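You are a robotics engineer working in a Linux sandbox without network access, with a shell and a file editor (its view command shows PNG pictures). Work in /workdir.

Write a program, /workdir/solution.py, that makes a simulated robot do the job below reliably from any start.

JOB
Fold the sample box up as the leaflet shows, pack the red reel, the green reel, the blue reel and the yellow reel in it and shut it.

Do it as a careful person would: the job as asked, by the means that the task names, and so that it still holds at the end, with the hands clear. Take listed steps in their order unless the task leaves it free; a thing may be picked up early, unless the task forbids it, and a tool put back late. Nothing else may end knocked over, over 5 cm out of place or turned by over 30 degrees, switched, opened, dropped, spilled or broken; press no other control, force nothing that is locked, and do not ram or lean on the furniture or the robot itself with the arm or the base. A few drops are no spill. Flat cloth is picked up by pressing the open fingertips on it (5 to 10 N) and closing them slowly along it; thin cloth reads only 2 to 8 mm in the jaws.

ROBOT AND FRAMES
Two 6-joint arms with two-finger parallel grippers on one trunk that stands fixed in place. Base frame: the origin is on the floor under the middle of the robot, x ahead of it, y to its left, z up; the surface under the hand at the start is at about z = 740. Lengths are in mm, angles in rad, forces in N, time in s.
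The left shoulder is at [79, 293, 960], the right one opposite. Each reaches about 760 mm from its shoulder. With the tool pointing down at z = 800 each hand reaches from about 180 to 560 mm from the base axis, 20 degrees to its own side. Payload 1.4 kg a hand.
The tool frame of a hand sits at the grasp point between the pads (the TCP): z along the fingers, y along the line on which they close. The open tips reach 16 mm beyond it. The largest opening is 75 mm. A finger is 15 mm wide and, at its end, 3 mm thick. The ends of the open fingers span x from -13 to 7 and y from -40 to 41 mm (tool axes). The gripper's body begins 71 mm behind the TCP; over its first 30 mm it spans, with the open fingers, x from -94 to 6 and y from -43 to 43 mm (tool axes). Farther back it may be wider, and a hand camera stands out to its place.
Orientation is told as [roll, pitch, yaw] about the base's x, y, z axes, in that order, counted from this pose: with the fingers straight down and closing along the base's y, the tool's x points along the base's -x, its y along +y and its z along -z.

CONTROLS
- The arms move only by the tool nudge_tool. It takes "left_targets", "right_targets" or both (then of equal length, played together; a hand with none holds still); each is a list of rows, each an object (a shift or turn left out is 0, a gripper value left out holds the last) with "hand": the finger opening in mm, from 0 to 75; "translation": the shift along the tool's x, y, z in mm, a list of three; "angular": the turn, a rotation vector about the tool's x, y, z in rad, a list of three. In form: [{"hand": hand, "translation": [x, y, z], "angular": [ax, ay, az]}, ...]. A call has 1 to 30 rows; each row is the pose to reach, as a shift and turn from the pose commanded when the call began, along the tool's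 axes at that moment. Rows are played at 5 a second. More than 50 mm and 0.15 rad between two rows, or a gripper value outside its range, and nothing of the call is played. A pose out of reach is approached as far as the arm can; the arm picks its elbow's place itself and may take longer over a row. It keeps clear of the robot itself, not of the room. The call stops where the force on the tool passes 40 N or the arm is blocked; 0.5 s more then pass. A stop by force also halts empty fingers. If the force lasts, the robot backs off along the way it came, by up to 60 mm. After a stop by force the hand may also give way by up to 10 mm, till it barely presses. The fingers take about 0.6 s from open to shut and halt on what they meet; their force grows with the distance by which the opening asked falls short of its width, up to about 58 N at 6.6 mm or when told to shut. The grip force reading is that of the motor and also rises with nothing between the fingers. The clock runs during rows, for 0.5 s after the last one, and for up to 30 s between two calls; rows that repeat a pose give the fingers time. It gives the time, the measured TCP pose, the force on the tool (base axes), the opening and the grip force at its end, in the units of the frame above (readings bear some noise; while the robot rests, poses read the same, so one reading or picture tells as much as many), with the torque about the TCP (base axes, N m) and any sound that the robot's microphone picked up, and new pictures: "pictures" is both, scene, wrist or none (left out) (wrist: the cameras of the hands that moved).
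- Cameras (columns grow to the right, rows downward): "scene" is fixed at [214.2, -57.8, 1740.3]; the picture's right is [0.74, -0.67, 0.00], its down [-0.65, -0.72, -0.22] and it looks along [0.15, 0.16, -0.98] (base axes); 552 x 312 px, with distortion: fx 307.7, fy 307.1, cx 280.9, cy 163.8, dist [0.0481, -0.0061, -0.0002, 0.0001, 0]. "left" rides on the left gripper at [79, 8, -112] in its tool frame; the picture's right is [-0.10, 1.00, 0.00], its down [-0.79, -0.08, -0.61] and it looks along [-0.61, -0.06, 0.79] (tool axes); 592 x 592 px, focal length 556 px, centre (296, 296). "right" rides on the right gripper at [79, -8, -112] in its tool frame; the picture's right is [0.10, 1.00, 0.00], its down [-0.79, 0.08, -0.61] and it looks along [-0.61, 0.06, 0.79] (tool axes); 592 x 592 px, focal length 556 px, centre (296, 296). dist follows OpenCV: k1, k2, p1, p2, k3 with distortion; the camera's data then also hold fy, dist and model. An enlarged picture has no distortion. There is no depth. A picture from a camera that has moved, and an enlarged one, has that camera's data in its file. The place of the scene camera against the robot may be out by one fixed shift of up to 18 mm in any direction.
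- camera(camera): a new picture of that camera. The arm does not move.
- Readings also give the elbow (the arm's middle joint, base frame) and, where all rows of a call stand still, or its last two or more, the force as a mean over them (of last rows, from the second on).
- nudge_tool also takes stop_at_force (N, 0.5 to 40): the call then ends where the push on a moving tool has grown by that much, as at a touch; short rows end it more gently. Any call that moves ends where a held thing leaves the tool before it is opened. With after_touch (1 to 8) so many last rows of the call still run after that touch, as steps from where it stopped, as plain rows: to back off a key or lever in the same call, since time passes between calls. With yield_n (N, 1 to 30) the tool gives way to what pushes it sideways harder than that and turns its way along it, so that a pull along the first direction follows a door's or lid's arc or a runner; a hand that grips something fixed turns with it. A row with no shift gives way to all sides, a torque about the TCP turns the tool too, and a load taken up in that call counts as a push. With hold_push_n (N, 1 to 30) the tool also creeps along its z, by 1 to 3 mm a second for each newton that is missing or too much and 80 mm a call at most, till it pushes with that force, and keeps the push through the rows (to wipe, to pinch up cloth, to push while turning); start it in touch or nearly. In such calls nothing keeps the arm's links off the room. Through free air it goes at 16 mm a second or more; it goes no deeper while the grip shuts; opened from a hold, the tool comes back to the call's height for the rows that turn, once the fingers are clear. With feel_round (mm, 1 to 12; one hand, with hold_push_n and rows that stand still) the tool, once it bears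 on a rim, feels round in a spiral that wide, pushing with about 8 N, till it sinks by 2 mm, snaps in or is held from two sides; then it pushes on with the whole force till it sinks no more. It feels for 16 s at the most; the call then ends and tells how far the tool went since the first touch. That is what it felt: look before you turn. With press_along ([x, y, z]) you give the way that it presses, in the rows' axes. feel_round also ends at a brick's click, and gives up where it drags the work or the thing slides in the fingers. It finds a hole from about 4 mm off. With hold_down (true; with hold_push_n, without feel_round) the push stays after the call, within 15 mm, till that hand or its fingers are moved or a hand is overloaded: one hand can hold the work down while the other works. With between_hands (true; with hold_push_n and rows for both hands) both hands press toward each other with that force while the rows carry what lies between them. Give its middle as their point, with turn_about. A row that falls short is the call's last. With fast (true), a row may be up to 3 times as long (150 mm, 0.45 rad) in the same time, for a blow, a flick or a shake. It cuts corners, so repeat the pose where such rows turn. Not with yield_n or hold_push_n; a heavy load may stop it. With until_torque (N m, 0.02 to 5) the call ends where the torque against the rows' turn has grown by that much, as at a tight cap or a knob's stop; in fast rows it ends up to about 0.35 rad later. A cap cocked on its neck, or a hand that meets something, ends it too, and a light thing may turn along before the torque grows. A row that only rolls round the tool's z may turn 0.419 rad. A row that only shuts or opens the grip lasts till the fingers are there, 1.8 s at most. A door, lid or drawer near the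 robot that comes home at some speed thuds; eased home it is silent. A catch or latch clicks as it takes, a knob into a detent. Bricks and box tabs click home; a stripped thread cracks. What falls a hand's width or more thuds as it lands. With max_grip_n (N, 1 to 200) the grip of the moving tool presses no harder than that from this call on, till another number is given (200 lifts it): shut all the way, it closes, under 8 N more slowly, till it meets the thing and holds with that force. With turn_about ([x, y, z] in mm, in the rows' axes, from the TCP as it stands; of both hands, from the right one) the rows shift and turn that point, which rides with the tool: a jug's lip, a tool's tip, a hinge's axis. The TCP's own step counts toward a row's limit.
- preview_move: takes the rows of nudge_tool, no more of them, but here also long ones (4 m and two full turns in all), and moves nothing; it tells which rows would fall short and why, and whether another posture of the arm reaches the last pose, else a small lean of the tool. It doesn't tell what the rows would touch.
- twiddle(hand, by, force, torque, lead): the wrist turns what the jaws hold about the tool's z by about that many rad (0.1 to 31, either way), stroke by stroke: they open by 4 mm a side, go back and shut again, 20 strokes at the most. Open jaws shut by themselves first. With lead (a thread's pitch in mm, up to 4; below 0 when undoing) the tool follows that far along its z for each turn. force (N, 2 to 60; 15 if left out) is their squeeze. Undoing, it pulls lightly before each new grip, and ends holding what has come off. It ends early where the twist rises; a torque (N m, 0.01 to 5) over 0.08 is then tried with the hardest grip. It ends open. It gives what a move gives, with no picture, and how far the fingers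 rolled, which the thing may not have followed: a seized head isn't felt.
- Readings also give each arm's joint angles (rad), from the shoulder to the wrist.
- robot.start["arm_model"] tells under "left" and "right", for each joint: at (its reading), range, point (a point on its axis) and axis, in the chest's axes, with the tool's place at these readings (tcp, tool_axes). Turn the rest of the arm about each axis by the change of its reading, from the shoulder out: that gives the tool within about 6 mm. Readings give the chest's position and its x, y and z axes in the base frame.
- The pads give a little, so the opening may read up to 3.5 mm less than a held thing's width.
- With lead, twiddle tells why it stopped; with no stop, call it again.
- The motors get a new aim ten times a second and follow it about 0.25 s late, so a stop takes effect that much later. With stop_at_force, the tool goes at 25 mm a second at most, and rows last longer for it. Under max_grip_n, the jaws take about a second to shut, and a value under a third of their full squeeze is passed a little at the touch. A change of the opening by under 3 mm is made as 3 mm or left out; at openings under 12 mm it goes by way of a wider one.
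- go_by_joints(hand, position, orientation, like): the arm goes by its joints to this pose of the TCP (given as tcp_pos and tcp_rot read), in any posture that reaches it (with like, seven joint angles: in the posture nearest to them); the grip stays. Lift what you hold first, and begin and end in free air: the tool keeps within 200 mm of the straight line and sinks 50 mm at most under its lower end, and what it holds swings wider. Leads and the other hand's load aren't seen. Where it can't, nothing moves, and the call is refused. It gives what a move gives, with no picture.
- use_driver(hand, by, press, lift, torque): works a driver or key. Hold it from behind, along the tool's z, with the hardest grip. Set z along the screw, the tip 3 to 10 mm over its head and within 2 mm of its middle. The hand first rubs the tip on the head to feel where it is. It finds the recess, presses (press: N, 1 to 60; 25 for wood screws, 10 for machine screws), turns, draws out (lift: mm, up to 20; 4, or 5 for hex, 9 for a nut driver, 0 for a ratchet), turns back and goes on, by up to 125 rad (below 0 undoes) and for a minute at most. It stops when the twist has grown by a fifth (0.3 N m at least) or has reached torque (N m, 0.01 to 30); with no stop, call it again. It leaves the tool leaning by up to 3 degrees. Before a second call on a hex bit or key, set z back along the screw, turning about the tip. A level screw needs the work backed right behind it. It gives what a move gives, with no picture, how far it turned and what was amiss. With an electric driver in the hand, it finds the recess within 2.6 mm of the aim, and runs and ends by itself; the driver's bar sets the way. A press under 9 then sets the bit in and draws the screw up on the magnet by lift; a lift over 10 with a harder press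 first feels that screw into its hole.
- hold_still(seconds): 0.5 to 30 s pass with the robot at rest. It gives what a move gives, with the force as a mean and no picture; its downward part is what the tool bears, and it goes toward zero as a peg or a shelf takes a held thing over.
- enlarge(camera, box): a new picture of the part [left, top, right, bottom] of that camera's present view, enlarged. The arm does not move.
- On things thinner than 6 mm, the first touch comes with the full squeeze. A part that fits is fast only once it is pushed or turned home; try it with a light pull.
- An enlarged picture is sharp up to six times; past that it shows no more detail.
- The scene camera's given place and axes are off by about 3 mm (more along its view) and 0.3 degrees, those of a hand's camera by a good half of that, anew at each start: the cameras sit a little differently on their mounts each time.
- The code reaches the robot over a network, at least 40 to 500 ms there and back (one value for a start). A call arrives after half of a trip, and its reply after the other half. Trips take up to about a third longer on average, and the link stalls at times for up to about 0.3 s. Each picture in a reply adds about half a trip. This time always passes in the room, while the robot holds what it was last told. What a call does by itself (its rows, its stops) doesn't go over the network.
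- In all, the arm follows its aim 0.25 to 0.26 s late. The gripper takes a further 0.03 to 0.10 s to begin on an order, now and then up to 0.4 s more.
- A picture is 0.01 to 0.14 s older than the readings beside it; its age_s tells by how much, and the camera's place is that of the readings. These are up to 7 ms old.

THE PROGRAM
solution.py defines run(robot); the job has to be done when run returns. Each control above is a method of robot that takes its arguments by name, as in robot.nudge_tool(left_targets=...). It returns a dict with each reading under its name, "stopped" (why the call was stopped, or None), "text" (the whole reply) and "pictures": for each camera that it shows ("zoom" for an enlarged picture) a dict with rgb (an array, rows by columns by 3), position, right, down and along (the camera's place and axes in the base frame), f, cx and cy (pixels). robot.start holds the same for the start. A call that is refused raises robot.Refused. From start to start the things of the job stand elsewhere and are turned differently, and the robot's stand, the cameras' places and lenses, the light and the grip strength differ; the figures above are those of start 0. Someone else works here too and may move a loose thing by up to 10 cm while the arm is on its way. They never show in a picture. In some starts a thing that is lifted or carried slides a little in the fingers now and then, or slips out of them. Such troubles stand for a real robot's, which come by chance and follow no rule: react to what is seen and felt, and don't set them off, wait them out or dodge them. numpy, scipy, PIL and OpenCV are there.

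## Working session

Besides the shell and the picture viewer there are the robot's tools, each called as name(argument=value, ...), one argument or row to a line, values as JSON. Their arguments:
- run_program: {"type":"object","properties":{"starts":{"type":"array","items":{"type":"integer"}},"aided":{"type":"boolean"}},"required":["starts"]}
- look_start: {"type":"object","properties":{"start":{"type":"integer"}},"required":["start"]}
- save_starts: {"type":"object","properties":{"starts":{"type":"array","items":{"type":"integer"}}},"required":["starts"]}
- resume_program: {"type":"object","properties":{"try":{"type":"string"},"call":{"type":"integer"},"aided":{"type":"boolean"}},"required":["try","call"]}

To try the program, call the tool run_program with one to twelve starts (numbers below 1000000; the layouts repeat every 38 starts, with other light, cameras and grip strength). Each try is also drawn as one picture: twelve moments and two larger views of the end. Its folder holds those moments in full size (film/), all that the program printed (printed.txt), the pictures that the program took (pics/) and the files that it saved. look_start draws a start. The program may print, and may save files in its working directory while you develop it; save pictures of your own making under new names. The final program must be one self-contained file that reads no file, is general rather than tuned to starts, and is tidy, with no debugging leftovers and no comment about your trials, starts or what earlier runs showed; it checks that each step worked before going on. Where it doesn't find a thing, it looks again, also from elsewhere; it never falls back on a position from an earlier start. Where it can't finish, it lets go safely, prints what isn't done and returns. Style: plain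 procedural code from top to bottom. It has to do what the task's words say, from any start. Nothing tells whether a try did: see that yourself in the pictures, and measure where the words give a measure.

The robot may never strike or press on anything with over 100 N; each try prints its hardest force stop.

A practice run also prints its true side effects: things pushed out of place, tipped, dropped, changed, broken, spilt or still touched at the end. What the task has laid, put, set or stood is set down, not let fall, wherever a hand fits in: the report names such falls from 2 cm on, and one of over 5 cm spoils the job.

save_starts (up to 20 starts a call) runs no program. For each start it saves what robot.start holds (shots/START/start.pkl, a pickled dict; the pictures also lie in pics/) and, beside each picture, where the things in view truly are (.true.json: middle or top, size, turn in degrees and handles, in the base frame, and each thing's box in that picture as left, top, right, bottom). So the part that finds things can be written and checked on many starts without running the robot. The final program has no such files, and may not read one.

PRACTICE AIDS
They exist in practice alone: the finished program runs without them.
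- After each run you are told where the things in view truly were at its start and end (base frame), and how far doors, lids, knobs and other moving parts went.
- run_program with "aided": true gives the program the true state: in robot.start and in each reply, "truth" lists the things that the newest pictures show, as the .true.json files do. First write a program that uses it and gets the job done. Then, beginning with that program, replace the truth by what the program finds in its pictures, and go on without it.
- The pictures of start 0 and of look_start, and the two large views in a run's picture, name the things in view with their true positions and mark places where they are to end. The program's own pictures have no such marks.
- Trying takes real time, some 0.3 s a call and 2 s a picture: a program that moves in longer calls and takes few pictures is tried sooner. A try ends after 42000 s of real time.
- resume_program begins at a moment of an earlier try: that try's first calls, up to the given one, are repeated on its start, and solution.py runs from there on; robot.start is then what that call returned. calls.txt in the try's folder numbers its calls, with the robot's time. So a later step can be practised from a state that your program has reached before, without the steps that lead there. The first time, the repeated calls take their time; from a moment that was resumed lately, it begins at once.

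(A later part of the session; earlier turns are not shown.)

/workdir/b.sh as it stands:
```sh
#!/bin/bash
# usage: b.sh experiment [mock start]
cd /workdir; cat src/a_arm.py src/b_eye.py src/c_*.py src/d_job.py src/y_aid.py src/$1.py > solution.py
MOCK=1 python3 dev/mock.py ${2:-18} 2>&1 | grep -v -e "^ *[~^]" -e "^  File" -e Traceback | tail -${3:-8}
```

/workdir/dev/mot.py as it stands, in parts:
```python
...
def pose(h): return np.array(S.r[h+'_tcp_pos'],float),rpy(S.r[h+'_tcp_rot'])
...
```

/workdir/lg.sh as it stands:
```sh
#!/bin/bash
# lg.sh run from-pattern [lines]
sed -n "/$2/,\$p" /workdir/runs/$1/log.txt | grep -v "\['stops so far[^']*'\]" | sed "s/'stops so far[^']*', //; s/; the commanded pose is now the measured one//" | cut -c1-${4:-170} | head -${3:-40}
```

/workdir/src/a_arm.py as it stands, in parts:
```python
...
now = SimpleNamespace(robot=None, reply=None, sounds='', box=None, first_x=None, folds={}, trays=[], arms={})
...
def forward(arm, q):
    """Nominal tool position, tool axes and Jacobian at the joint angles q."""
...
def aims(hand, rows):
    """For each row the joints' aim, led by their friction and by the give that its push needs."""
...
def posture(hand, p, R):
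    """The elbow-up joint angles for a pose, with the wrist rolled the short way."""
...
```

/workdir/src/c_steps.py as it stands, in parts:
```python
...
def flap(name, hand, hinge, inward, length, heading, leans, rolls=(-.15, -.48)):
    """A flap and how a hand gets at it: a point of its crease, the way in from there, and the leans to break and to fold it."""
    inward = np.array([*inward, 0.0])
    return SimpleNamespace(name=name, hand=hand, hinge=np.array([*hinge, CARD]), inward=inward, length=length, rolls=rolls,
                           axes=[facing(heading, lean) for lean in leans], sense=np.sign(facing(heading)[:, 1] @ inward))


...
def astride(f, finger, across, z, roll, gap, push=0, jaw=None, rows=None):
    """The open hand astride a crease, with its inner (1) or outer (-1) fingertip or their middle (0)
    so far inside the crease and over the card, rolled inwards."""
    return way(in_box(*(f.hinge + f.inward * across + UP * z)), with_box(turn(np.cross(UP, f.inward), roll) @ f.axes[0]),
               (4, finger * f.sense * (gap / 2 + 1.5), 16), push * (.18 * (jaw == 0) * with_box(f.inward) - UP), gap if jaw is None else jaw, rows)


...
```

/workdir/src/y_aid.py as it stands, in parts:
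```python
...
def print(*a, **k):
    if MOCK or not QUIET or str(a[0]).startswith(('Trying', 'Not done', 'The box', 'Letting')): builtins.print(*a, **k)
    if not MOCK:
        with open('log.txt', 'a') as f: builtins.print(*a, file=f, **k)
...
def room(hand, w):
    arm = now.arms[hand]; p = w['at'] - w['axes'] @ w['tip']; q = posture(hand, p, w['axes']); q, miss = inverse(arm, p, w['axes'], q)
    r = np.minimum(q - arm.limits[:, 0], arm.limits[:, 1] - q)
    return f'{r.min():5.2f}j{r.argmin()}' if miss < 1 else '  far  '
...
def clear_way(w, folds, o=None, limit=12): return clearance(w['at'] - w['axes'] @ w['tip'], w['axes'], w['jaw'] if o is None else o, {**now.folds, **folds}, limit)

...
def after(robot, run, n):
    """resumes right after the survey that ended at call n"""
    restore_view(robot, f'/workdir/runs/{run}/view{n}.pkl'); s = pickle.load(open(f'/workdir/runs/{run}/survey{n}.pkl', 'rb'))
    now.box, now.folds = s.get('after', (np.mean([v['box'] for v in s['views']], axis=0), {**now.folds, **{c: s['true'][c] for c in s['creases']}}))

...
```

resume_program(
  try="123_start12",
  call=472,
  aided=true,
)

```text
start 12: the program ran to its end; ended at 2598 s after 800 calls; force stops 0; side effects: none; picture: runs/127_start12/film.png
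truly, at the start (base frame, mm): sample box middle [312.0, 80.0, 741.0], turned -109.0 degrees; reel middle [314.0, 345.0, 754.0], turned -14.0 degrees; sample box inside top [313.0, 79.0, 743.0], turned -109.0 degrees; reel middle [336.0, 432.0, 754.0], turned -14.0 degrees; reel middle [364.0, -180.0, 754.0], turned -120.0 degrees; reel middle [442.0, -225.0, 754.0], turned -120.0 degrees; sample box right back ear middle [368.0, -51.0, 741.0], turned to 0.0 degrees (shut 90.0, open 0.0); sample box right side middle [278.0, -21.0, 741.0], turned to -0.0 degrees (shut 90.0, open 0.0); sample box left front ear middle [253.0, 211.0, 741.0], turned to -0.0 degrees (shut 90.0, open 0.0); sample box left side middle [345.0, 180.0, 741.0], turned to -0.0 degrees (shut 90.0, open 0.0); sample box right lid wing middle [461.0, -71.0, 741.0], turned to 0.0 degrees (shut 90.0, open 0.0); sample box back wall middle [402.0, 49.0, 741.0], turned to -0.0 degrees (shut 90.0, open 0.0); second sample tray middle [403.0, -203.0, 746.0], turned -120.0 degrees; sample box right front ear middle [186.0, 11.0, 741.0], turned to -0.0 degrees (shut 90.0, open 0.0); first sample tray middle [325.0, 389.0, 746.0], turned -14.0 degrees; sample box left back ear middle [435.0, 149.0, 741.0], turned to 0.0 degrees (shut 90.0, open 0.0)
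truly, at the end (base frame, mm): sample box middle [202.0, 6.0, 741.0], turned -94.0 degrees; reel middle [241.0, 36.0, 753.0], turned 10.0 degrees; sample box inside top [203.0, 6.0, 743.0], turned -94.0 degrees; reel middle [187.0, 37.0, 753.0], turned -34.0 degrees; reel middle [238.0, -33.0, 753.0], turned -145.0 degrees; reel middle [185.0, -35.0, 753.0], turned -125.0 degrees; first sample tray middle [325.0, 389.0, 746.0], turned -14.0 degrees; sample box left lid wing middle [348.0, 75.0, 816.0], turned to 83.1 degrees (shut 90.0, open 0.0); sample box right lid wing middle [337.0, -81.0, 816.0], turned to 87.7 degrees (shut 90.0, open 0.0); second sample tray middle [403.0, -203.0, 746.0], turned -120.0 degrees; sample box left side middle [207.0, 87.0, 766.0], turned to 90.8 degrees (shut 90.0, open 0.0); sample box right side middle [196.0, -76.0, 766.0], turned to 89.7 degrees (shut 90.0, open 0.0); sample box left back ear middle [272.0, 55.0, 765.0], turned to 93.2 degrees (shut 90.0, open 0.0); sample box right back ear middle [265.0, -53.0, 766.0], turned to 91.8 degrees (shut 90.0, open 0.0); sample box lid flap middle [375.0, -6.0, 871.0], turned to 86.0 degrees (shut 90.0, open 0.0); sample box lid middle [356.0, -5.0, 804.0], turned to 51.1 degrees (shut 90.0, open 0.0)
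truly, parts that move: sample box right back ear turns from 90 (shut) to 0 (open) degrees: 0 at the start, -30 to 172 on the way, 91.8 at the end; sample box right side turns from 90 (shut) to 0 (open) degrees: -0 at the start, -0 to 147.4 on the way, 89.7 at the end; sample box left front ear turns from 90 (shut) to 0 (open) degrees: -0 at the start, -27.3 to 172 on the way, 89.6 at the end; sample box left side turns from 90 (shut) to 0 (open) degrees: -0 at the start, -0 to 146.2 on the way, 90.8 at the end; sample box right lid wing turns from 90 (shut) to 0 (open) degrees: 0 at the start, 0 to 160.1 on the way, 87.7 at the end; sample box back wall turns from 90 (shut) to 0 (open) degrees: -0 at the start, -1 to 90.5 on the way, 6.8 at the end; sample box right front ear turns from 90 (shut) to 0 (open) degrees: -0 at the start, -30.1 to 172 on the way, 89.6 at the end; sample box left back ear turns from 90 (shut) to 0 (open) degrees: 0 at the start, -27.2 to 172 on the way, 93.2 at the end
Trying to fold the tuck up: a move was stopped in row 23 (left hand): the arm was blocked (hand on something outside); the commanded pose is now the measured one.
Trying to shut the lid: the box is not as it should be.
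Trying to shut the lid: the box is not as it should be.
Trying to shut the lid: the side wall is not between the fingers.
```

```bash
cd /workdir && ./lg.sh 127_start12 '== 6' 14; ./lg.sh 127_start12 '== 14' 70 165
```

```text
== 6 fold the tuck up #472
  see #476 l 259,18,0 err 2.3,4.5,1.2 tuck=0(0) 2
   TEXT 481 ['stopped in row 23 (left hand): the arm was blocked (hand on something outside)']
Trying to fold the tuck up: a move was stopped in row 23 (left hand): the arm was blocked (hand on something outside).
  see #492 l 232,20,1 err 2.8,3.6,1.4 tuck=13(11) 2
    sweep #523 | 229,16,742 y0 t0 lbe=93 ls=90 rbe=94 rs=90 tuck=15
  see #529 l 231,20,2 err 2.1,3.6,0.5 tuck=18(15) 2
    sweep #560 | 229,15,742 y1 t0 tuck=85
  see #566 l 231,20,2 err 1.8,4.2,0.6 tuck=86(85) 2
== 7 fold the left wing up #567
  see #571 l 231,21,2 err 2.3,4.7,0.7 lw=0(0) 2
    break_crease #578 | 229,16,742 y0 t0 lw=20
  see #582 l 232,21,1 err 2.8,4.7,1.5 lw=22(20) 2
    sweep #615 | 229,16,742 y0 t0 lw=92
== 14 shut the lid #818
  see #822 l 362,19,1 err 1.4,5.9,1.5  2
  see #833 l 369,19,-0 err -0.0,5.6,1.6  2
    swing_lid #880 l e[0,0,0] F[4,0,1] o62.7 g0 | 367,14,741 y0 t0 back=55 front=89 inner=92 lw=90 lid=60 rbe=90
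    #883 l e[-1,1,0] F[4,-1,1] o62.7 g1 r e[-2,-1,-4] F[6,2,-1] o0.0 g0 | 367,14,741 y0 t0 back=90
    #886 l e[0,0,-1] F[-4,1,1] o43.7 g0 r e[-2,-1,-4] F[7,1,0] o0.0 g0 | 364,14,741 y1 t0 lid=64
    #889 l e[-1,0,-1] F[-4,0,1] o50.5 g0 r e[-3,0,-4] F[7,3,-1] o0.0 g0 | 364,14,741 y1 t0 
    #892 l e[-3,1,0] F[3,-2,0] o50.5 g0 r e[-2,-1,-2] F[1,0,-2] o0.0 g0 | 364,14,741 y1 t0 tuck=88
    #895 l e[-2,0,0] F[-5,2,2] o47.9 g0 r e[0,0,2] F[0,-1,-1] o0.0 g0 | 365,14,741 y1 t0 back=88 lid=67 tuck=96
    #898 l e[1,-1,0] F[3,-1,1] o44.1 g0 r e[1,1,3] F[5,1,0] o0.0 g0 | 365,14,741 y1 t0 lid=68 tuck=106
    #901 l e[2,0,1] F[3,-1,0] o40.7 g1 r e[-1,1,-1] F[7,1,0] o0.0 g0 | 365,14,741 y1 t0 back=86 tuck=115
    #904 l e[-1,0,1] F[4,-3,0] o37.6 g1 r e[-1,0,0] F[-1,-1,-2] o0.0 g0 | 365,14,741 y1 t0 lid=70 tuck=118
    #907 l e[-2,0,-4] F[1,1,3] o37.6 g1 r e[1,-1,1] F[-2,-1,-1] o0.0 g0 | 365,14,741 y1 t0 lid=77
    #910 l e[-1,1,-3] F[3,-2,0] o37.6 g1 r e[0,0,2] F[3,0,0] o0.0 g0 | 365,14,741 y1 t0 
    #913 l e[0,1,0] F[2,0,5] o37.6 g1 r e[1,1,-1] F[5,0,1] o0.0 g0 | 367,14,741 y0 t0 lbe=90 lid=80 tuck=116
    #916 l e[-1,7,-7] F[-3,1,2] o66.1 g0 r e[-1,0,-1] F[2,0,-1] o0.0 g0 | 367,14,741 y0 t0 back=90 lid=87 tuck=93
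    #919 l e[-2,6,-7] F[-3,1,2] o66.1 g0 r e[1,-1,-1] F[3,0,1] o74.9 g0 | 367,14,741 y0 t0 
    tuck_in #920 l e[-2,6,-7] F[-3,1,2] o66.1 g0 | 367,14,741 y0 t0 
  see #934 l 369,19,0 err 1.9,5.5,0.5 back=54(51) lid=50(54) 2
    swing_lid #976 l e[11,-5,10] F[2,0,5] o62.3 g1 | 334,11,741 y8 t0 back=51 lbe=96 lfe=90 lw=88 lid=58 rw=89 tuck=91
    #979 l e[8,-6,8] F[3,1,4] o62.3 g1 r e[-2,-1,-5] F[6,1,-2] o0.0 g0 | 334,11,741 y8 t0 back=76 rbe=94
   TEXT 980 ['stopped in row 2 (left hand): the held thing left the tool']
    #983 l e[8,-8,9] F[-2,-2,1] o38.0 g3 r e[-4,-2,-3] F[1,1,-3] o0.0 g0 | 332,11,741 y7 t0 back=78 lbe=91 rbe=90 tuck=136
    #986 l e[8,-7,8] F[2,-2,5] o38.0 g3 r e[-3,-2,-4] F[-2,0,-1] o0.0 g0 | 331,11,741 y7 t0 
    #989 l e[7,-6,7] F[-4,2,7] o42.6 g6 r e[-2,-2,-2] F[0,0,-2] o0.0 g0 | 332,11,741 y6 t0 lbe=89 rbe=89 tuck=134
    #992 l e[6,-5,5] F[-4,1,5] o47.9 g3 r e[-2,-2,-2] F[-1,0,-2] o0.0 g0 | 332,11,741 y6 t0 tuck=131
    #995 l e[6,-5,5] F[-2,1,6] o48.3 g4 r e[-2,-2,-2] F[0,1,-2] o0.0 g0 | 332,11,741 y6 t0 
    #998 l e[4,-5,5] F[-3,1,6] o51.7 g4 r e[-2,-2,-2] F[0,0,-2] o0.0 g0 | 332,11,741 y6 t0 tuck=129
    #1001 l e[4,-5,5] F[3,-3,3] o51.3 g2 r e[1,-1,2] F[5,3,-2] o0.0 g0 | 332,11,741 y6 t0 lid=60
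    #1004 l e[0,-3,2] F[-3,-2,6] o51.3 g2 r e[1,1,1] F[8,3,-2] o0.0 g0 | 332,12,741 y6 t0 back=80
   TEXT 1005 ['stopped in row 2 (left hand): the held thing left the tool']
    #1008 l e[-1,7,-1] F[0,-1,7] o46.0 g2 r e[0,0,4] F[0,0,0] o0.0 g0 | 331,17,741 y1 t0 back=82 lid=63 tuck=133
    #1011 l e[-1,6,-2] F[-1,2,7] o47.1 g4 r e[3,2,3] F[7,2,0] o0.0 g0 | 331,17,741 y1 t0 tuck=137
    #1014 l e[-5,6,-4] F[0,2,10] o47.1 g6 r e[0,2,3] F[6,1,-1] o0.0 g0 | 332,17,741 y1 t0 lid=64
    #1017 l e[-3,3,-3] F[2,1,7] o45.2 g6 r e[0,1,1] F[2,1,2] o0.0 g0 | 334,13,741 y1 t0 
    #1020 l e[-2,2,-4] F[2,2,4] o45.2 g6 r e[-1,0,-1] F[-2,-1,1] o0.0 g0 | 335,13,741 y1 t0 
   TEXT 1022 ['stopped in row 2 (left hand): the held thing left the tool']
    #1024 l e[-2,-2,0] F[4,-1,1] o39.9 g2 r e[1,-1,-1] F[-2,0,1] o0.0 g0 | 337,9,741 y1 t0 tuck=142
    #1027 l e[2,-8,6] F[0,-1,5] o36.9 g2 r e[0,0,-2] F[0,-1,0] o0.0 g0 | 340,5,741 y1 t0 lid=62
    #1030 l e[-4,-2,1] F[1,0,6] o37.6 g5 r e[-1,0,-1] F[-6,-2,0] o0.0 g0 | 339,9,741 y0 t0 back=84 lid=68
    #1033 l e[1,-2,0] F[-1,1,8] o37.6 g6 r e[0,0,-2] F[4,1,0] o0.0 g0 | 345,9,741 y0 t0 lid=70
    #1036 l e[0,-2,1] F[0,-1,7] o37.6 g7 r e[-1,-1,-1] F[-4,-2,0] o0.0 g0 | 345,9,741 y0 t0 lid=74
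    #1039 l e[0,-2,3] F[-2,0,8] o38.0 g8 r e[0,2,2] F[0,-1,-1] o0.0 g0 | 345,9,741 y-1 t0 back=86 lid=78
    #1042 l e[-10,14,-15] F[-3,0,4] o66.1 g0 r e[0,-1,-5] F[6,1,0] o0.0 g0 | 341,17,741 y2 t0 back=90 lid=92 tuck=89
    tuck_in #1044 l e[-10,13,-15] F[-3,1,4] o66.1 g0 | 341,17,741 y2 t0 
  see #1062 l 346,21,4 err 4.5,4.9,0.9 back=57(51) lid=50(56) 2
  WRONG back
  WRONG lid
  see #1075 l 368,19,-0 err 2.2,6.2,0.6 back=33(33) lid=54(54) 2
    swing_lid #1125 l e[17,-7,14] F[4,2,6] o62.3 g2 | 323,7,741 y13 t0 back=33 lbe=96 lid=60 rw=88 tuck=99
    #1128 l e[16,-7,14] F[1,2,6] o62.3 g2 r e[-1,-1,-6] F[6,2,-2] o0.0 g0 | 323,7,741 y13 t0 back=67 rbe=99
    #1131 l e[15,-11,11] F[2,-2,5] o39.1 g3 r e[-2,0,-5] F[6,2,-1] o0.0 g0 | 318,5,741 y14 t0 tuck=142
    #1134 l e[12,-9,9] F[-4,0,6] o44.1 g4 r e[-2,0,-5] F[7,2,-1] o0.0 g0 | 317,5,741 y14 t0 
    #1137 l e[12,-9,9] F[-3,1,6] o44.1 g4 r e[-2,0,-5] F[7,2,-1] o0.0 g0 | 317,5,741 y14 t0 
   TEXT 1139 ['stopped in row 2 (left hand): the held thing left the tool']
    #1141 l e[0,0,0] F[0,0,0] o47.1 g1 r e[-2,0,-5] F[6,3,-2] o0.0 g0 | 317,3,741 y13 t0 back=63 lbe=93 rbe=95 tuck=137
    #1144 l e[10,-7,8] F[1,-1,6] o47.1 g2 r e[-2,0,-5] F[6,2,-1] o0.0 g0 | 313,6,741 y12 t0 tuck=139
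    #1147 l e[8,-5,5] F[0,-1,6] o50.2 g3 r e[-2,0,-5] F[6,2,-1] o0.0 g0 | 310,6,741 y12 t0 
    #1150 l e[1,-3,6] F[4,-1,6] o50.2 g2 r e[-1,-1,-4] F[4,1,0] o0.0 g0 | 302,10,741 y10 t0 lbe=96 rbe=97
    #1153 l e[2,-3,4] F[3,-1,8] o50.2 g4 r e[0,-1,-1] F[5,3,-1] o0.0 g0 | 302,10,741 y10 t0 
    #1156 l e[1,-3,5] F[2,0,11] o50.2 g3 r e[0,-1,1] F[4,1,-1] o0.0 g0 | 302,10,741 y10 t0 tuck=136
   TEXT 1158 ['stopped in row 2 (left hand): the held thing left the tool']
    #1160 l e[5,-1,1] F[1,1,9] o47.5 g2 r e[-1,0,2] F[1,1,-1] o0.0 g0 | 295,12,741 y6 t0 back=57 lbe=94 lid=64 rbe=94 tuck=133
    #1163 l e[4,-1,1] F[-3,0,10] o47.5 g2 r e[2,1,2] F[2,1,0] o0.0 g0 | 295,12,741 y6 t0 
   TEXT 1164 ['stopped in row 2 (left hand): the held thing left the tool']
    #1167 l e[-12,11,-10] F[0,2,5] o44.8 g2 r e[0,0,0] F[4,2,0] o0.0 g0 | 250,22,741 y2 t0 back=24 lw=85 lid=86 tuck=120
    #1170 l e[-14,9,-13] F[2,0,1] o44.5 g1 r e[0,-1,0] F[2,0,-1] o0.0 g0 | 240,18,741 y1 t0 back=19 lbe=91 tuck=101
    #1173 l e[-13,6,-9] F[1,0,0] o44.5 g0 r e[0,-1,0] F[-1,0,-1] o0.0 g0 | 240,17,741 y0 t0 back=24 lid=80 tuck=86
    #1176 l e[-1,-3,1] F[3,-1,0] o41.4 g0 r e[-1,0,0] F[-2,-2,-1] o0.0 g0 | 241,14,741 y-1 t0 back=32 lid=66
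    #1179 l e[-2,-1,1] F[4,-1,0] o38.4 g1 r e[0,0,0] F[-4,0,-1] o0.0 g0 | 241,16,741 y-2 t0 back=34 lid=65
```

View /workdir/runs/127_start12/film.png

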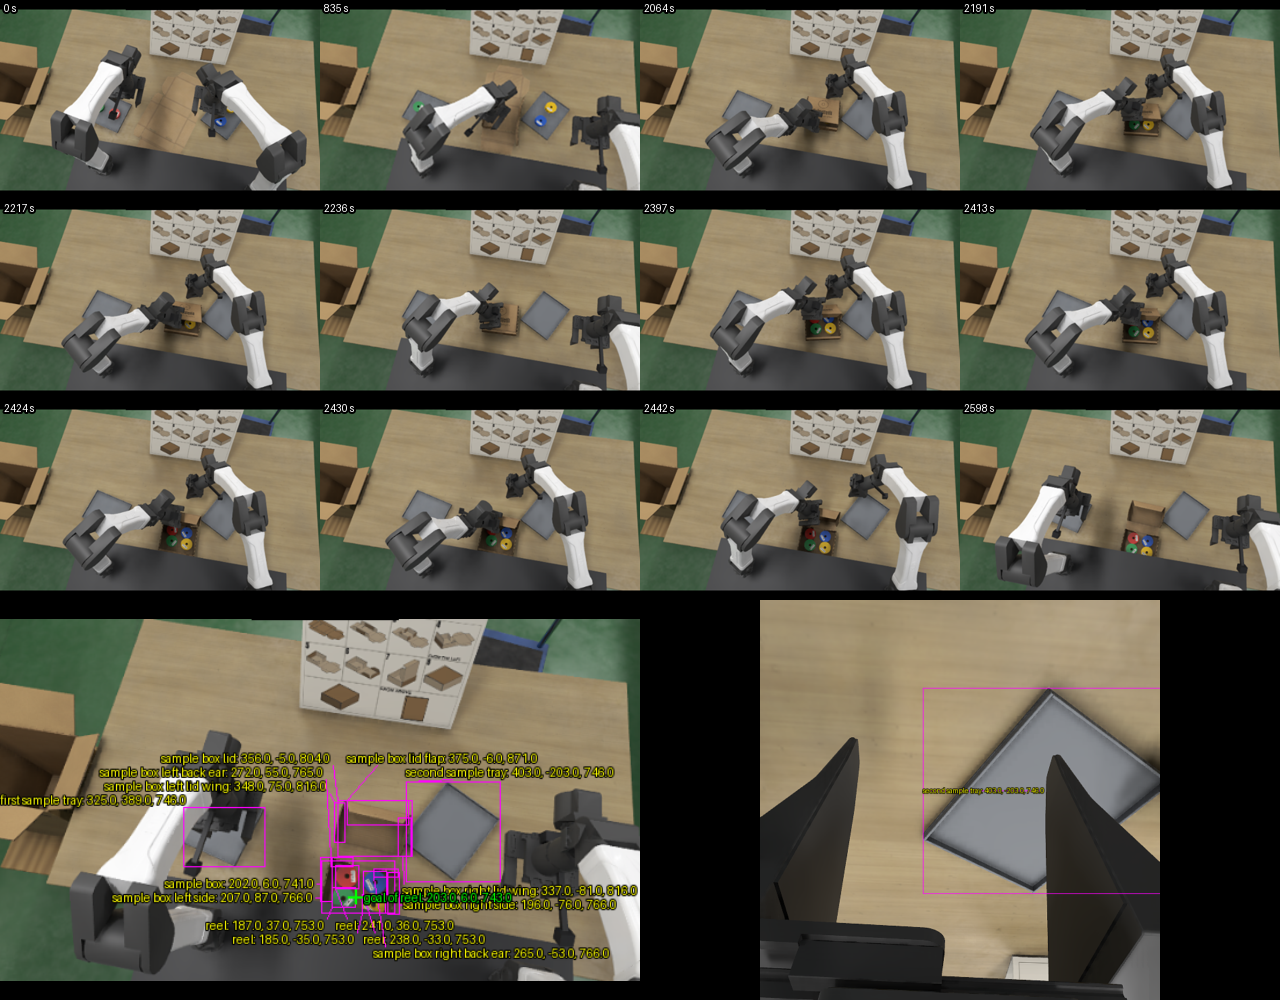

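```bash
cd /workdir && cat > src/e1.py <<'E'
def run(robot):
    after(robot, '123_start12', 472)
    def lead(h, w):
        a = now.arms[h]; p = w['at'] - w['axes'] @ w['tip']; a.q = posture(h, p, w['axes']); r = aims(h, [w])[0]
        return f"{np.linalg.norm(r.pose[0] - forward(a, r.q)[0]):4.0f}{'' if r.possible else '!'} {room(h, w)}"
    for x in 228, 262:
        now.box = np.array([x, 0, 0.])
        for lean in .1, .2, .3, .45, .65:
            f = flap('tuck', 'left', (250.7, 40), (-1, 0), 39.5, -np.pi / 2, (lean, .65), (-.1, -.1))
            print('tuck', x, lean, [lead('left', astride(f, 1, 30, 0, roll, 66, push, jaw)) for push, jaw in ((28, 0), (28, 66)) for roll in (0, .55)])
    for x, y in (230, 0), (285, -30), (285, 30):
        now.box = np.array([x, y, 0.])
        for lean in .2, .3, .45:
            f = flap('left wing', 'left', (190, 76.9), (0, -1), 39, 0, (lean, .2))
            w = astride(f, 1, 30, 0, 0, 66)
            print('wing', x, y, lean, [lead('left', astride(f, 1, 30, 0, roll, 66, 32, 0)) for roll in (0, .55)], clear_way(astride(f, -1, -47, -3, -.05, 74), {'tuck': 58, 'left wing': 0}))
E
./b.sh e1 12 30 | cut -c1-200
```

```text
tuck 228 0.1 [' 119  0.50j2', ' 190  1.14j5', '  98  0.50j2', ' 156  1.14j5']
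tuck 228 0.2 [' 123  0.63j3', ' 203  1.10j5', '  99  0.63j3', ' 168  1.10j5']
tuck 228 0.3 [' 130  0.74j3', ' 217  1.06j5', ' 103  0.74j3', ' 180  1.06j5']
tuck 228 0.45 [' 142  0.89j3', ' 235  1.01j5', ' 112  0.89j3', ' 197  1.01j5']
tuck 228 0.65 [' 157  0.95j4', ' 250  0.93j2', ' 127  0.95j4', ' 211  0.93j2']
tuck 262 0.1 [' 128 -0.16j2', ' 203  1.09j5', ' 110 -0.16j2', ' 169  1.09j5']
tuck 262 0.2 [' 133  0.29j2', ' 217  1.05j5', ' 111  0.29j2', ' 180  1.05j5']
tuck 262 0.3 [' 140  0.47j2', ' 229  1.02j5', ' 114  0.47j2', ' 192  1.02j5']
tuck 262 0.45 [' 151  0.67j2', ' 246  0.98j5', ' 123  0.67j2', ' 207  0.98j5']
tuck 262 0.65 [' 165  0.85j2', ' 259  0.93j5', ' 137  0.85j2', ' 220  0.93j5']
wing 230 0 0.2 ['  95  0.97j3', ' 131  0.25j3'] {'lid': '0@[7,-37,16]', 'left wing': '7@[4,37,16]', 'table': '-1'}
wing 230 0 0.3 [' 109  1.12j3', ' 126  0.42j3'] {'lid': '-0@[7,-37,16]', 'left wing': '7@[4,37,16]', 'table': '-1'}
wing 230 0 0.45 [' 134  1.13j2', ' 124  0.66j3'] {'lid': '-1@[7,-37,16]', 'left wing': '7@[4,37,16]', 'table': '-2'}
   lean 472 0.12 True [475.  17. 743.] [0.7  1.44 0.36 1.42 2.11 0.65]
wing 285 -30 0.2 [' 123  0.76j3', ' 140   far  '] {'lid': '0@[7,-37,16]', 'left wing': '7@[4,37,16]', 'table': '-1'}
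wing 285 -30 0.3 [' 135  0.93j3', ' 146   far  '] {'lid': '-0@[7,-37,16]', 'left wing': '7@[4,37,16]', 'table': '-1'}
wing 285 -30 0.45 [' 159  1.18j3', ' 150  0.40j2'] {'lid': '-1@[7,-37,16]', 'left wing': '7@[4,37,16]', 'table': '-2'}
wing 285 30 0.2 [' 111  0.88j3', ' 140  0.17j3'] {'lid': '0@[7,-37,16]', 'left wing': '7@[4,37,16]', 'table': '-1'}
wing 285 30 0.3 [' 125  1.04j3', ' 137  0.41j3'] {'lid': '-0@[7,-37,16]', 'left wing': '7@[4,37,16]', 'table': '-1'}
wing 285 30 0.45 [' 152  1.29j2', ' 138  0.71j3'] {'lid': '-1@[7,-37,16]', 'left wing': '7@[4,37,16]', 'table': '-2'}
mock ok 0 calls
```

```bash
cd /workdir; ls src; wc -l src/*.py; cat b.sh; cat src/e0.py
```

```text
a_arm.py
b_eye.py
c_steps.py
c_z_front.py
c_zy_reels.py
c_zz_lid.py
d_job.py
e0.py
e1.py
e2.py
e3.py
e4.py
e5.py
e6.py
e7.py
e8.py
e9.py
y_aid.py
  403 src/a_arm.py
  427 src/b_eye.py
  328 src/c_steps.py
  122 src/c_z_front.py
  116 src/c_zy_reels.py
  163 src/c_zz_lid.py
   40 src/d_job.py
    5 src/e0.py
   16 src/e1.py
    7 src/e2.py
   20 src/e3.py
   15 src/e4.py
   32 src/e5.py
    8 src/e6.py
   11 src/e7.py
   11 src/e8.py
   24 src/e9.py
  212 src/y_aid.py
 1960 total
#!/bin/bash
# usage: b.sh experiment [mock start]
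cd /workdir; cat src/a_arm.py src/b_eye.py src/c_*.py src/d_job.py src/y_aid.py src/$1.py > solution.py
MOCK=1 python3 dev/mock.py ${2:-18} 2>&1 | grep -v -e "^ *[~^]" -e "^  File" -e Traceback | tail -${3:-8}
if not MOCK:
    for n, hs in (('break_crease', ()), ('sweep', ()), ('break_ear', ()), ('break_front', ()), ('roll_front', ('right',)), ('turn_inner_down', ('left',)), ('set_tabs', ()), ('swing_lid', ('left',)), ('tuck_in', ('left',))):
        wrap(n, lambda r, *a, n=n, hs=hs: state('    ' + n, *hs))
CHEAT = False
QUIET = True
```

```bash
cd /workdir; cat src/a_arm.py
```

```text
"""Folds a roll-front mailer from its flat blank, packs four reels in it and shuts it.

Lengths are in mm.  The box frame has its origin on the table under the middle of the box's
floor, u towards the lid, v to the left and z up.
"""
import re
from contextlib import suppress
from types import SimpleNamespace

import cv2
import numpy as np
from scipy.optimize import least_squares, minimize
from scipy.spatial.distance import cdist
from scipy.spatial.transform import Rotation

TABLE = 740.0
HANDS = ('left', 'right')
SIDE = {'left': 1, 'right': -1}
OTHER = {'left': 'right', 'right': 'left'}
X, Y, UP = np.eye(3)

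# What is known at present: the box's place (x, y, heading), the angles of its creases in degrees, the trays and the arms.
now = SimpleNamespace(robot=None, reply=None, sounds='', box=None, first_x=None, folds={}, trays=[], arms={})


class Trouble(Exception):
    """A step did not go as planned."""


class OutOfReach(Trouble):
    """A hand could not get all the way to where it was sent."""


# ---------------------------------------------------------------- kinematics

JOINTS = [0, 1, 3, 4, 5, 6]                                  # the joints that move
STIFFNESS = np.array([80, 80, 80, 10, 10, 10.0])             # N m / rad
FRICTION = np.array([4, 13, 11, 10, 8, 8.0]) / 1000          # rad by which a joint trails its aim
PLAY = np.array([2.4, 0, 0, 0, 0, 0]) / 1000                 # backlash behind the encoders, rad
LEAST_ELBOW = .4                                             # a straighter arm misjudges the force on its tool
FLEX = 0.1                                                   # give behind the encoders, as a share of the motor's
# An arm's errors: joint zeros, shift and turn of its foot, shift and turn of its camera.
ERROR_SPREAD = np.array([.01, .03, .03, .06, .03, .03, 8, 4, 3, .012, .02, .025, 1.3, 1.3, 1.3, .003, .003, .003])


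def turn(axis, angle):
    x, y, z = axis
    cross = np.array([[0, -z, y], [z, 0, -x], [-y, x, 0]])
    return np.eye(3) + np.sin(angle) * cross + (1 - np.cos(angle)) * cross @ cross


def matrix(rotvec):
    return Rotation.from_rotvec(rotvec).as_matrix()


def vector(rotation):
    return Rotation.from_matrix(rotation).as_rotvec()


DOWN = np.diag([-1.0, 1.0, -1.0])


def facing(heading, lean=0.0):
    """Tool axes with the camera looking along the heading and the fingers leaning that way."""
    return turn(UP, heading) @ turn(Y, -lean) @ DOWN


def forward(arm, q):
    """Nominal tool position, tool axes and Jacobian at the joint angles q."""
    R, shift, points, axes = np.eye(3), np.zeros(3), [], []
    for point, axis, angle in zip(arm.points, arm.axes, q - arm.zero):
        points.append(R @ point + shift)
        axes.append(R @ axis)
        step = turn(axis, angle)
        shift, R = shift + R @ (point - step @ point), R @ step
    p, axes = R @ arm.tcp + shift, np.array(axes)
    return p, R @ arm.tool, np.vstack([np.cross(axes, p - np.array(points)).T, axes.T])


def inverse(arm, p, R, q):
    """Joint angles near q that put the tool at a true pose, and how far they miss it."""
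    foot, tilt = arm.points[0], matrix(arm.error[9:12])
    p, R = foot + tilt.T @ (p - foot - arm.error[6:9]), tilt.T @ R
    weight = np.array([1, 1, 1, 200, 200, 200.0])
    for _ in range(60):
        at, axes, J = forward(arm, q)
        miss = np.r_[p - at, vector(R @ axes.T)] * weight
        if np.abs(miss).max() < .05:
            break
        J = J * weight[:, None]
        step = np.linalg.solve(J.T @ J + 25 * np.eye(6), J.T @ miss)
        q = q + step * min(1, .4 / np.abs(step).max())
    return q, np.abs(miss).max()


def true_pose(arm, q, error=None):
    """Tool pose at the true joint angles q, with the foot where it really stands."""
    error = arm.error if error is None else error
    p, R, _ = forward(arm, q)
    foot, tilt = arm.points[0], matrix(error[9:12])
    return foot + error[6:9] + tilt @ (p - foot), tilt @ R


def joints_read(hand):
    return np.array(now.reply[hand + '_joint angles'])[JOINTS]


def joints_unflexed(hand):
    """The joint readings, less the give that the encoders do not see."""
    arm, q = now.arms[hand], joints_read(hand)
    return q - FLEX * (arm.aim - q) - PLAY * arm.trail / FRICTION


def tool_pose(hand):
    arm = now.arms[hand]
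    return true_pose(arm, joints_unflexed(hand) + arm.error[:6])


def opening(hand):
    return now.reply[hand + '_opening']


# ---------------------------------------------------------------- motion

def call(control, **arguments):
    try:
        reply = getattr(now.robot, control)(**arguments)
    except now.robot.Refused as refusal:
        raise Trouble(f'{control} was refused: {refusal}')
    if 'left_tcp_pos' in reply:
        now.reply = reply
    now.sounds += ' '.join(line for line in reply['text'].split('\n') if line.startswith('heard'))
    return reply


def way(at, axes, tip=(0, 0, 0), push=(0, 0, 0), jaw=None, rows=None, twist=(0, 0, 0)):
    """A waypoint: the tool point `tip` is to be at `at`, and to give the force `push` and the torque `twist` (N mm)."""
    return dict(at=np.array(at, float), axes=axes, tip=np.array(tip, float), push=np.array(push, float), jaw=jaw, rows=rows,
                twist=np.array(twist, float))


def take_reading(hand):
    """Takes the arm's measured pose for its commanded one, as the robot does after a stop."""
    arm = now.arms[hand]
    arm.sent = np.array(now.reply[hand + '_tcp_pos']), Rotation.from_euler('xyz', now.reply[hand + '_tcp_rot']).as_matrix() @ DOWN
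    arm.aim, arm.trail = joints_read(hand), np.zeros(6)
    arm.q = arm.aim + arm.error[:6]
    arm.goal = way(*true_pose(arm, arm.q))


def anchor(hand):
    """Commands the arm to where it is, so that the next rows start from a known pose."""
    take_reading(hand)
    call('go_by_joints', hand=hand, position=list(now.reply[hand + '_tcp_pos']), orientation=list(now.reply[hand + '_tcp_rot']))


def set_up(robot):
    now.robot, now.reply = robot, robot.start
    chest = np.array(robot.start['chest position'])
    for hand in HANDS:
        model = robot.start['arm_model'][hand]
        axes = np.array(model['axis'])[JOINTS]
        now.arms[hand] = SimpleNamespace(
            zero=np.array(model['at'])[JOINTS], limits=np.array(model['range'])[JOINTS],
            points=np.array(model['point'])[JOINTS] + chest, axes=axes / np.linalg.norm(axes, axis=1)[:, None],
            tcp=np.array(model['tcp']) + chest, tool=Rotation.from_matrix(np.array(model['tool_axes']).T).as_matrix(),
            error=np.zeros(18), load_from=None)
        now.arms[hand].limits[2, 0] = LEAST_ELBOW
        anchor(hand)


def between(start, end, step, angle, least=1):
    """Poses from just after `start` up to `end`, at most a step and an angle apart."""
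    swing = vector(start[1].T @ end[1])
    n = int(max(least, np.ceil(np.linalg.norm(end[0] - start[0]) / step), np.ceil(np.linalg.norm(swing) / angle)))
    return [(start[0] + (end[0] - start[0]) * i / n, start[1] @ matrix(swing * i / n)) for i in range(1, n + 1)]


def filled_in(hand, ways, step):
    """One waypoint for each row of the path through `ways`."""
    last, rows = now.arms[hand].goal, []
    for w in ways:
        if w['jaw'] is None:
            w = dict(w, jaw=last['jaw'])
        jaw = opening(hand) if last['jaw'] is None else last['jaw']
        start = last['at'] + last['axes'] @ (w['tip'] - last['tip']), last['axes']
        poses = between(start, (w['at'], w['axes']), step, .11, w['rows'] or max(1, np.linalg.norm(w['push'] - last['push']) // 6))
        for i, (at, axes) in enumerate(poses, 1):
            share = i / len(poses)
            push, twist = (last[key] + (w[key] - last[key]) * share for key in ('push', 'twist'))
            rows.append(way(at, axes, w['tip'], push, None if w['jaw'] is None else jaw + (w['jaw'] - jaw) * share, twist=twist))
        last = w
    return rows


def leaning(arm, w, q, lowest, highest):
    """Joint angles within bounds that bring the tool's point to a waypoint, and whether a slight lean is enough for that."""
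    def miss(q):
        p, R = true_pose(arm, q)
        return np.r_[p + R @ w['tip'] - w['at'], 15 * vector(R @ w['axes'].T)]

    fit = least_squares(miss, np.clip(q, lowest + .001, highest - .001), bounds=(lowest, highest))
    return fit.x, np.linalg.norm(fit.fun) < 3.5


def aims(hand, rows):
    """For each row the joints' aim, led by their friction and by the give that its push needs."""
    arm = now.arms[hand]
    q, trail, out = arm.q, arm.trail, []
    for row in rows:
        reached, miss = inverse(arm, row['at'] - row['axes'] @ row['tip'], row['axes'], q)
        q, trail = reached, np.clip(trail + 3 * (reached - q), -FRICTION, FRICTION)
        _, R, J = forward(arm, q)
        torque = J.T @ np.r_[row['push'], np.cross(R @ row['tip'], row['push']) + row['twist']] / 1000
        lead = (1 + FLEX) * (trail + torque / STIFFNESS) + PLAY * trail / FRICTION - arm.error[:6]
        lowest, highest = (arm.limits + [.01, -.01]).T - lead
        possible = miss < 1 and (lowest < q).all() and (q < highest).all()
        if not possible:
            q, possible = leaning(arm, row, q, lowest, highest)
        out.append(SimpleNamespace(q=q, trail=trail, aim=q + lead, goal=row, possible=possible, pose=forward(arm, q + lead)[:2]))
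    return out


def move(step=30, settle=1, options=None, **paths):
    """Moves the named hands through their waypoints together."""
    rows = {hand: filled_in(hand, ways if isinstance(ways, list) else [ways], step) for hand, ways in paths.items()}
    count = max(map(len, rows.values())) + settle
    plans = {hand: aims(hand, r + r[-1:] * (count - len(r))) for hand, r in rows.items()}
    for hand, plan in plans.items():
        for row in plan:
            if not row.possible:
                raise OutOfReach(f'the {hand} hand cannot reach {row.goal["at"].round()}')
    while count:
        count -= play({hand: plan[-count:] for hand, plan in plans.items()}, options or {})


def play(plans, options):
    """Sends as much of the plans as one call takes, and tells how many of their rows are done."""
    targets, numbers, poses = {hand: [] for hand in plans}, [], {hand: now.arms[hand].sent for hand in plans}
    for number, rows in enumerate(zip(*plans.values())):
        parts = max(len(between(poses[hand], row.pose, 48, .145)) for hand, row in zip(plans, rows))
        if len(numbers) + parts > 30:
            break
        numbers += [number] * parts
        for hand, row in zip(plans, rows):
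            start, axes = now.arms[hand].sent
            jaw = {} if row.goal['jaw'] is None else {'hand': float(np.clip(row.goal['jaw'], 0, 75))}
            targets[hand] += [dict(jaw, translation=(axes.T @ (p - start)).tolist(), angular=vector(axes.T @ R).tolist())
                              for p, R in between(poses[hand], row.pose, 48, .145, parts)]
            poses[hand] = row.pose
    reply = call('nudge_tool', **{hand + '_targets': rows for hand, rows in targets.items()}, **options)
    if reply['stopped'] or 'out of reach' in reply['text']:
        idle = {hand: now.arms[hand].goal for hand in HANDS if hand not in plans}
        for hand in HANDS:
            (take_reading if reply['stopped'] else anchor)(hand)
        slipped = re.search(r'row (\d+) \((\w+) hand\): the held thing left', reply['text'])
        if not reply['stopped']:
            raise OutOfReach('a move fell short')
        if not slipped or not targets[slipped[2]][int(slipped[1]) - 1].get('hand'):
            raise Trouble(f"a move was {reply['stopped']}")
        if idle:                                             # the open fingers only brushed something: carry on
            move(**idle)
        return numbers[int(slipped[1]) - 1]
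    for hand, plan in plans.items():
        arm, row = now.arms[hand], plan[numbers[-1]]
        arm.sent, arm.q, arm.trail, arm.aim, arm.goal = row.pose, row.q, row.trail, row.aim, row.goal
    return numbers[-1] + 1


def lag(hand):
    """How far the tool's point is from its waypoint."""
    w = now.arms[hand].goal
    p, R = tool_pose(hand)
    return w['at'] - p - R @ w['tip']


def needed_push(hand, most):
    """The push that takes up most of the hand's lag."""
    arm = now.arms[hand]
    _, R, J = forward(arm, arm.q)
    J = J[:3] + np.cross(J[3:].T, R @ arm.goal['tip']).T
    push = arm.goal['push'] + .7 * np.linalg.solve(J * (1 + FLEX) / STIFFNESS @ J.T / 1000, lag(hand))
    return push * min(1, most / np.linalg.norm(push))


def travel(hand, goal, height=885):
    """Waypoints up, across in joint space and down to the goal."""
    arm = now.arms[hand]
    ends = []
    for w in arm.goal, goal:
        p = w['at'] - w['axes'] @ w['tip']
        ends.append((np.array([p[0], p[1], max(p[2], height)]), w['axes']))
    lowest, highest = (arm.limits + [.04, -.04]).T + arm.error[:6]
    start, end = inverse(arm, *ends[0], arm.q)[0], posture(hand, *ends[1])
    ways = []
    for q in np.linspace(start, end, int(np.abs(end - start).max() / .15) + 2):
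        p, R = true_pose(arm, q)
        q = inverse(arm, np.maximum(p, [-np.inf, -np.inf, height]), R, q)[0]
        ways.append(way(*true_pose(arm, np.clip(q, lowest, highest))))
    ways[-1]['jaw'] = goal['jaw']
    return ways + [goal]


def posture(hand, p, R):
    """The elbow-up joint angles for a pose, with the wrist rolled the short way."""
    arm = now.arms[hand]
    reach = p - arm.points[0]
    azimuth = np.arctan2(reach[1], reach[0])
    heading = np.arctan2(-R[0, 1], R[1, 1])
    roll = (heading - azimuth + np.pi) % (2 * np.pi) - np.pi
    sense = np.sign(arm.axes[0][2])
    return inverse(arm, p, R, np.array([sense * azimuth, .6, 1.7, 1, 1.57, -sense * roll]))[0]


def in_reach(hand, w, margin=.04):
    arm, p = now.arms[hand], w['at'] - w['axes'] @ w['tip']
    q, miss = inverse(arm, p, w['axes'], posture(hand, p, w['axes']))
    q = q - arm.error[:6]
    return miss < 1 and np.minimum(q - arm.limits[:, 0], arm.limits[:, 1] - q).min() > margin


def park(*hands):
    for hand in hands:
        rest = way([250, SIDE[hand] * 300, 930], facing(0), jaw=75)
        try:
            move(**{hand: travel(hand, rest)})
        except OutOfReach:                                   # the robot has kept the arm off its own body on the way
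            move(**{hand: travel(hand, rest)})


def raised(w, height):
    return dict(w, at=w['at'] + UP * height)


def stay(hand, push):
    """The waypoint where a hand has really got to."""
    w = now.arms[hand].goal
    return dict(w, at=w['at'] - lag(hand), push=np.array(push, float), twist=np.zeros(3), rows=3)


def grip(hand, w, force):
    """Shuts the fingers at a waypoint and tells the opening that is left."""
    now.arms[hand].goal['jaw'] = 0
    move(settle=2, options=dict(max_grip_n=force), **{hand: dict(w, jaw=0, rows=5)})
    return opening(hand)


def lift_off(hand, height=70):
    w = now.arms[hand].goal
    move(**{hand: [way(w['at'], w['axes'], w['tip']), way(w['at'] + UP * height, w['axes'], w['tip'])]})


def work(hand, ways, holder=None, most=16, down=None, least=None):
    """Takes a hand through waypoints with whatever push they need, while the holder takes that push up."""
    held = holder and now.arms[holder].goal
    for w in ways:
        push = needed_push(hand, most)
        if least is not None:
            push = push + least * max(0, 1 - push @ least / (least @ least))
        paths = {hand: dict(w, push=push if down is None else np.r_[push[:2], -down])}
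        if holder:
            level = paths[hand]['push'] * [1, 1, 0] * .7
            paths[holder] = dict(held, push=held['push'] * UP - level, twist=-np.cross(w['at'] - held['at'], level) * UP)
        move(**paths)


def ease_off(hand, ways, holder):
    """Takes a hand back through waypoints while its push dies away."""
    push, held = now.arms[hand].goal['push'], now.arms[holder].goal
    move(**{hand: [dict(w, push=push * max(0, 1 - 2 * i / len(ways))) for i, w in enumerate(ways, 1)],
            holder: dict(held, push=held['push'] * UP, twist=np.zeros(3), rows=len(ways) // 2)})


def let_go():
    """Takes both hands off whatever they were at, and parks them; what they carry goes back to where it came from."""
    for hand in HANDS:
        origin, now.arms[hand].load_from = now.arms[hand].load_from, None
        if origin and opening(hand) > 40:
            move(step=15, **{hand: travel(hand, raised(origin, 70), 835) + [origin]})
        eased = dict(stay(hand, (0, 0, 0)), jaw=None)
        with suppress(OutOfReach):
            move(options=dict(max_grip_n=200), **{hand: [eased, dict(eased, jaw=min(75, opening(hand) + 20))]})
    for hand in sorted(HANDS, key=lambda hand: -tool_pose(hand)[0][2]):
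        p, R = tool_pose(hand)
        for back, up in (25, 60), (25, 30), (0, 30), (25, 0):
            ways = [way(p - R[:, 2] * back, R), way(p - R[:, 2] * back + UP * up, R)]
            if p[2] < 915 and all(row.possible for row in aims(hand, filled_in(hand, ways, 12))):
                with suppress(OutOfReach):
                    move(step=12, **{hand: ways})
                break
        anchor(hand)
        park(hand)


def in_box(u, v, z):
    """A point of the box frame in the base frame."""
    return turn(UP, now.box[2]) @ [u, v, z] + [now.box[0], now.box[1], TABLE]


def with_box(axes):
    """Axes or a direction of the box frame in the base frame."""
    return turn(UP, now.box[2]) @ axes
```

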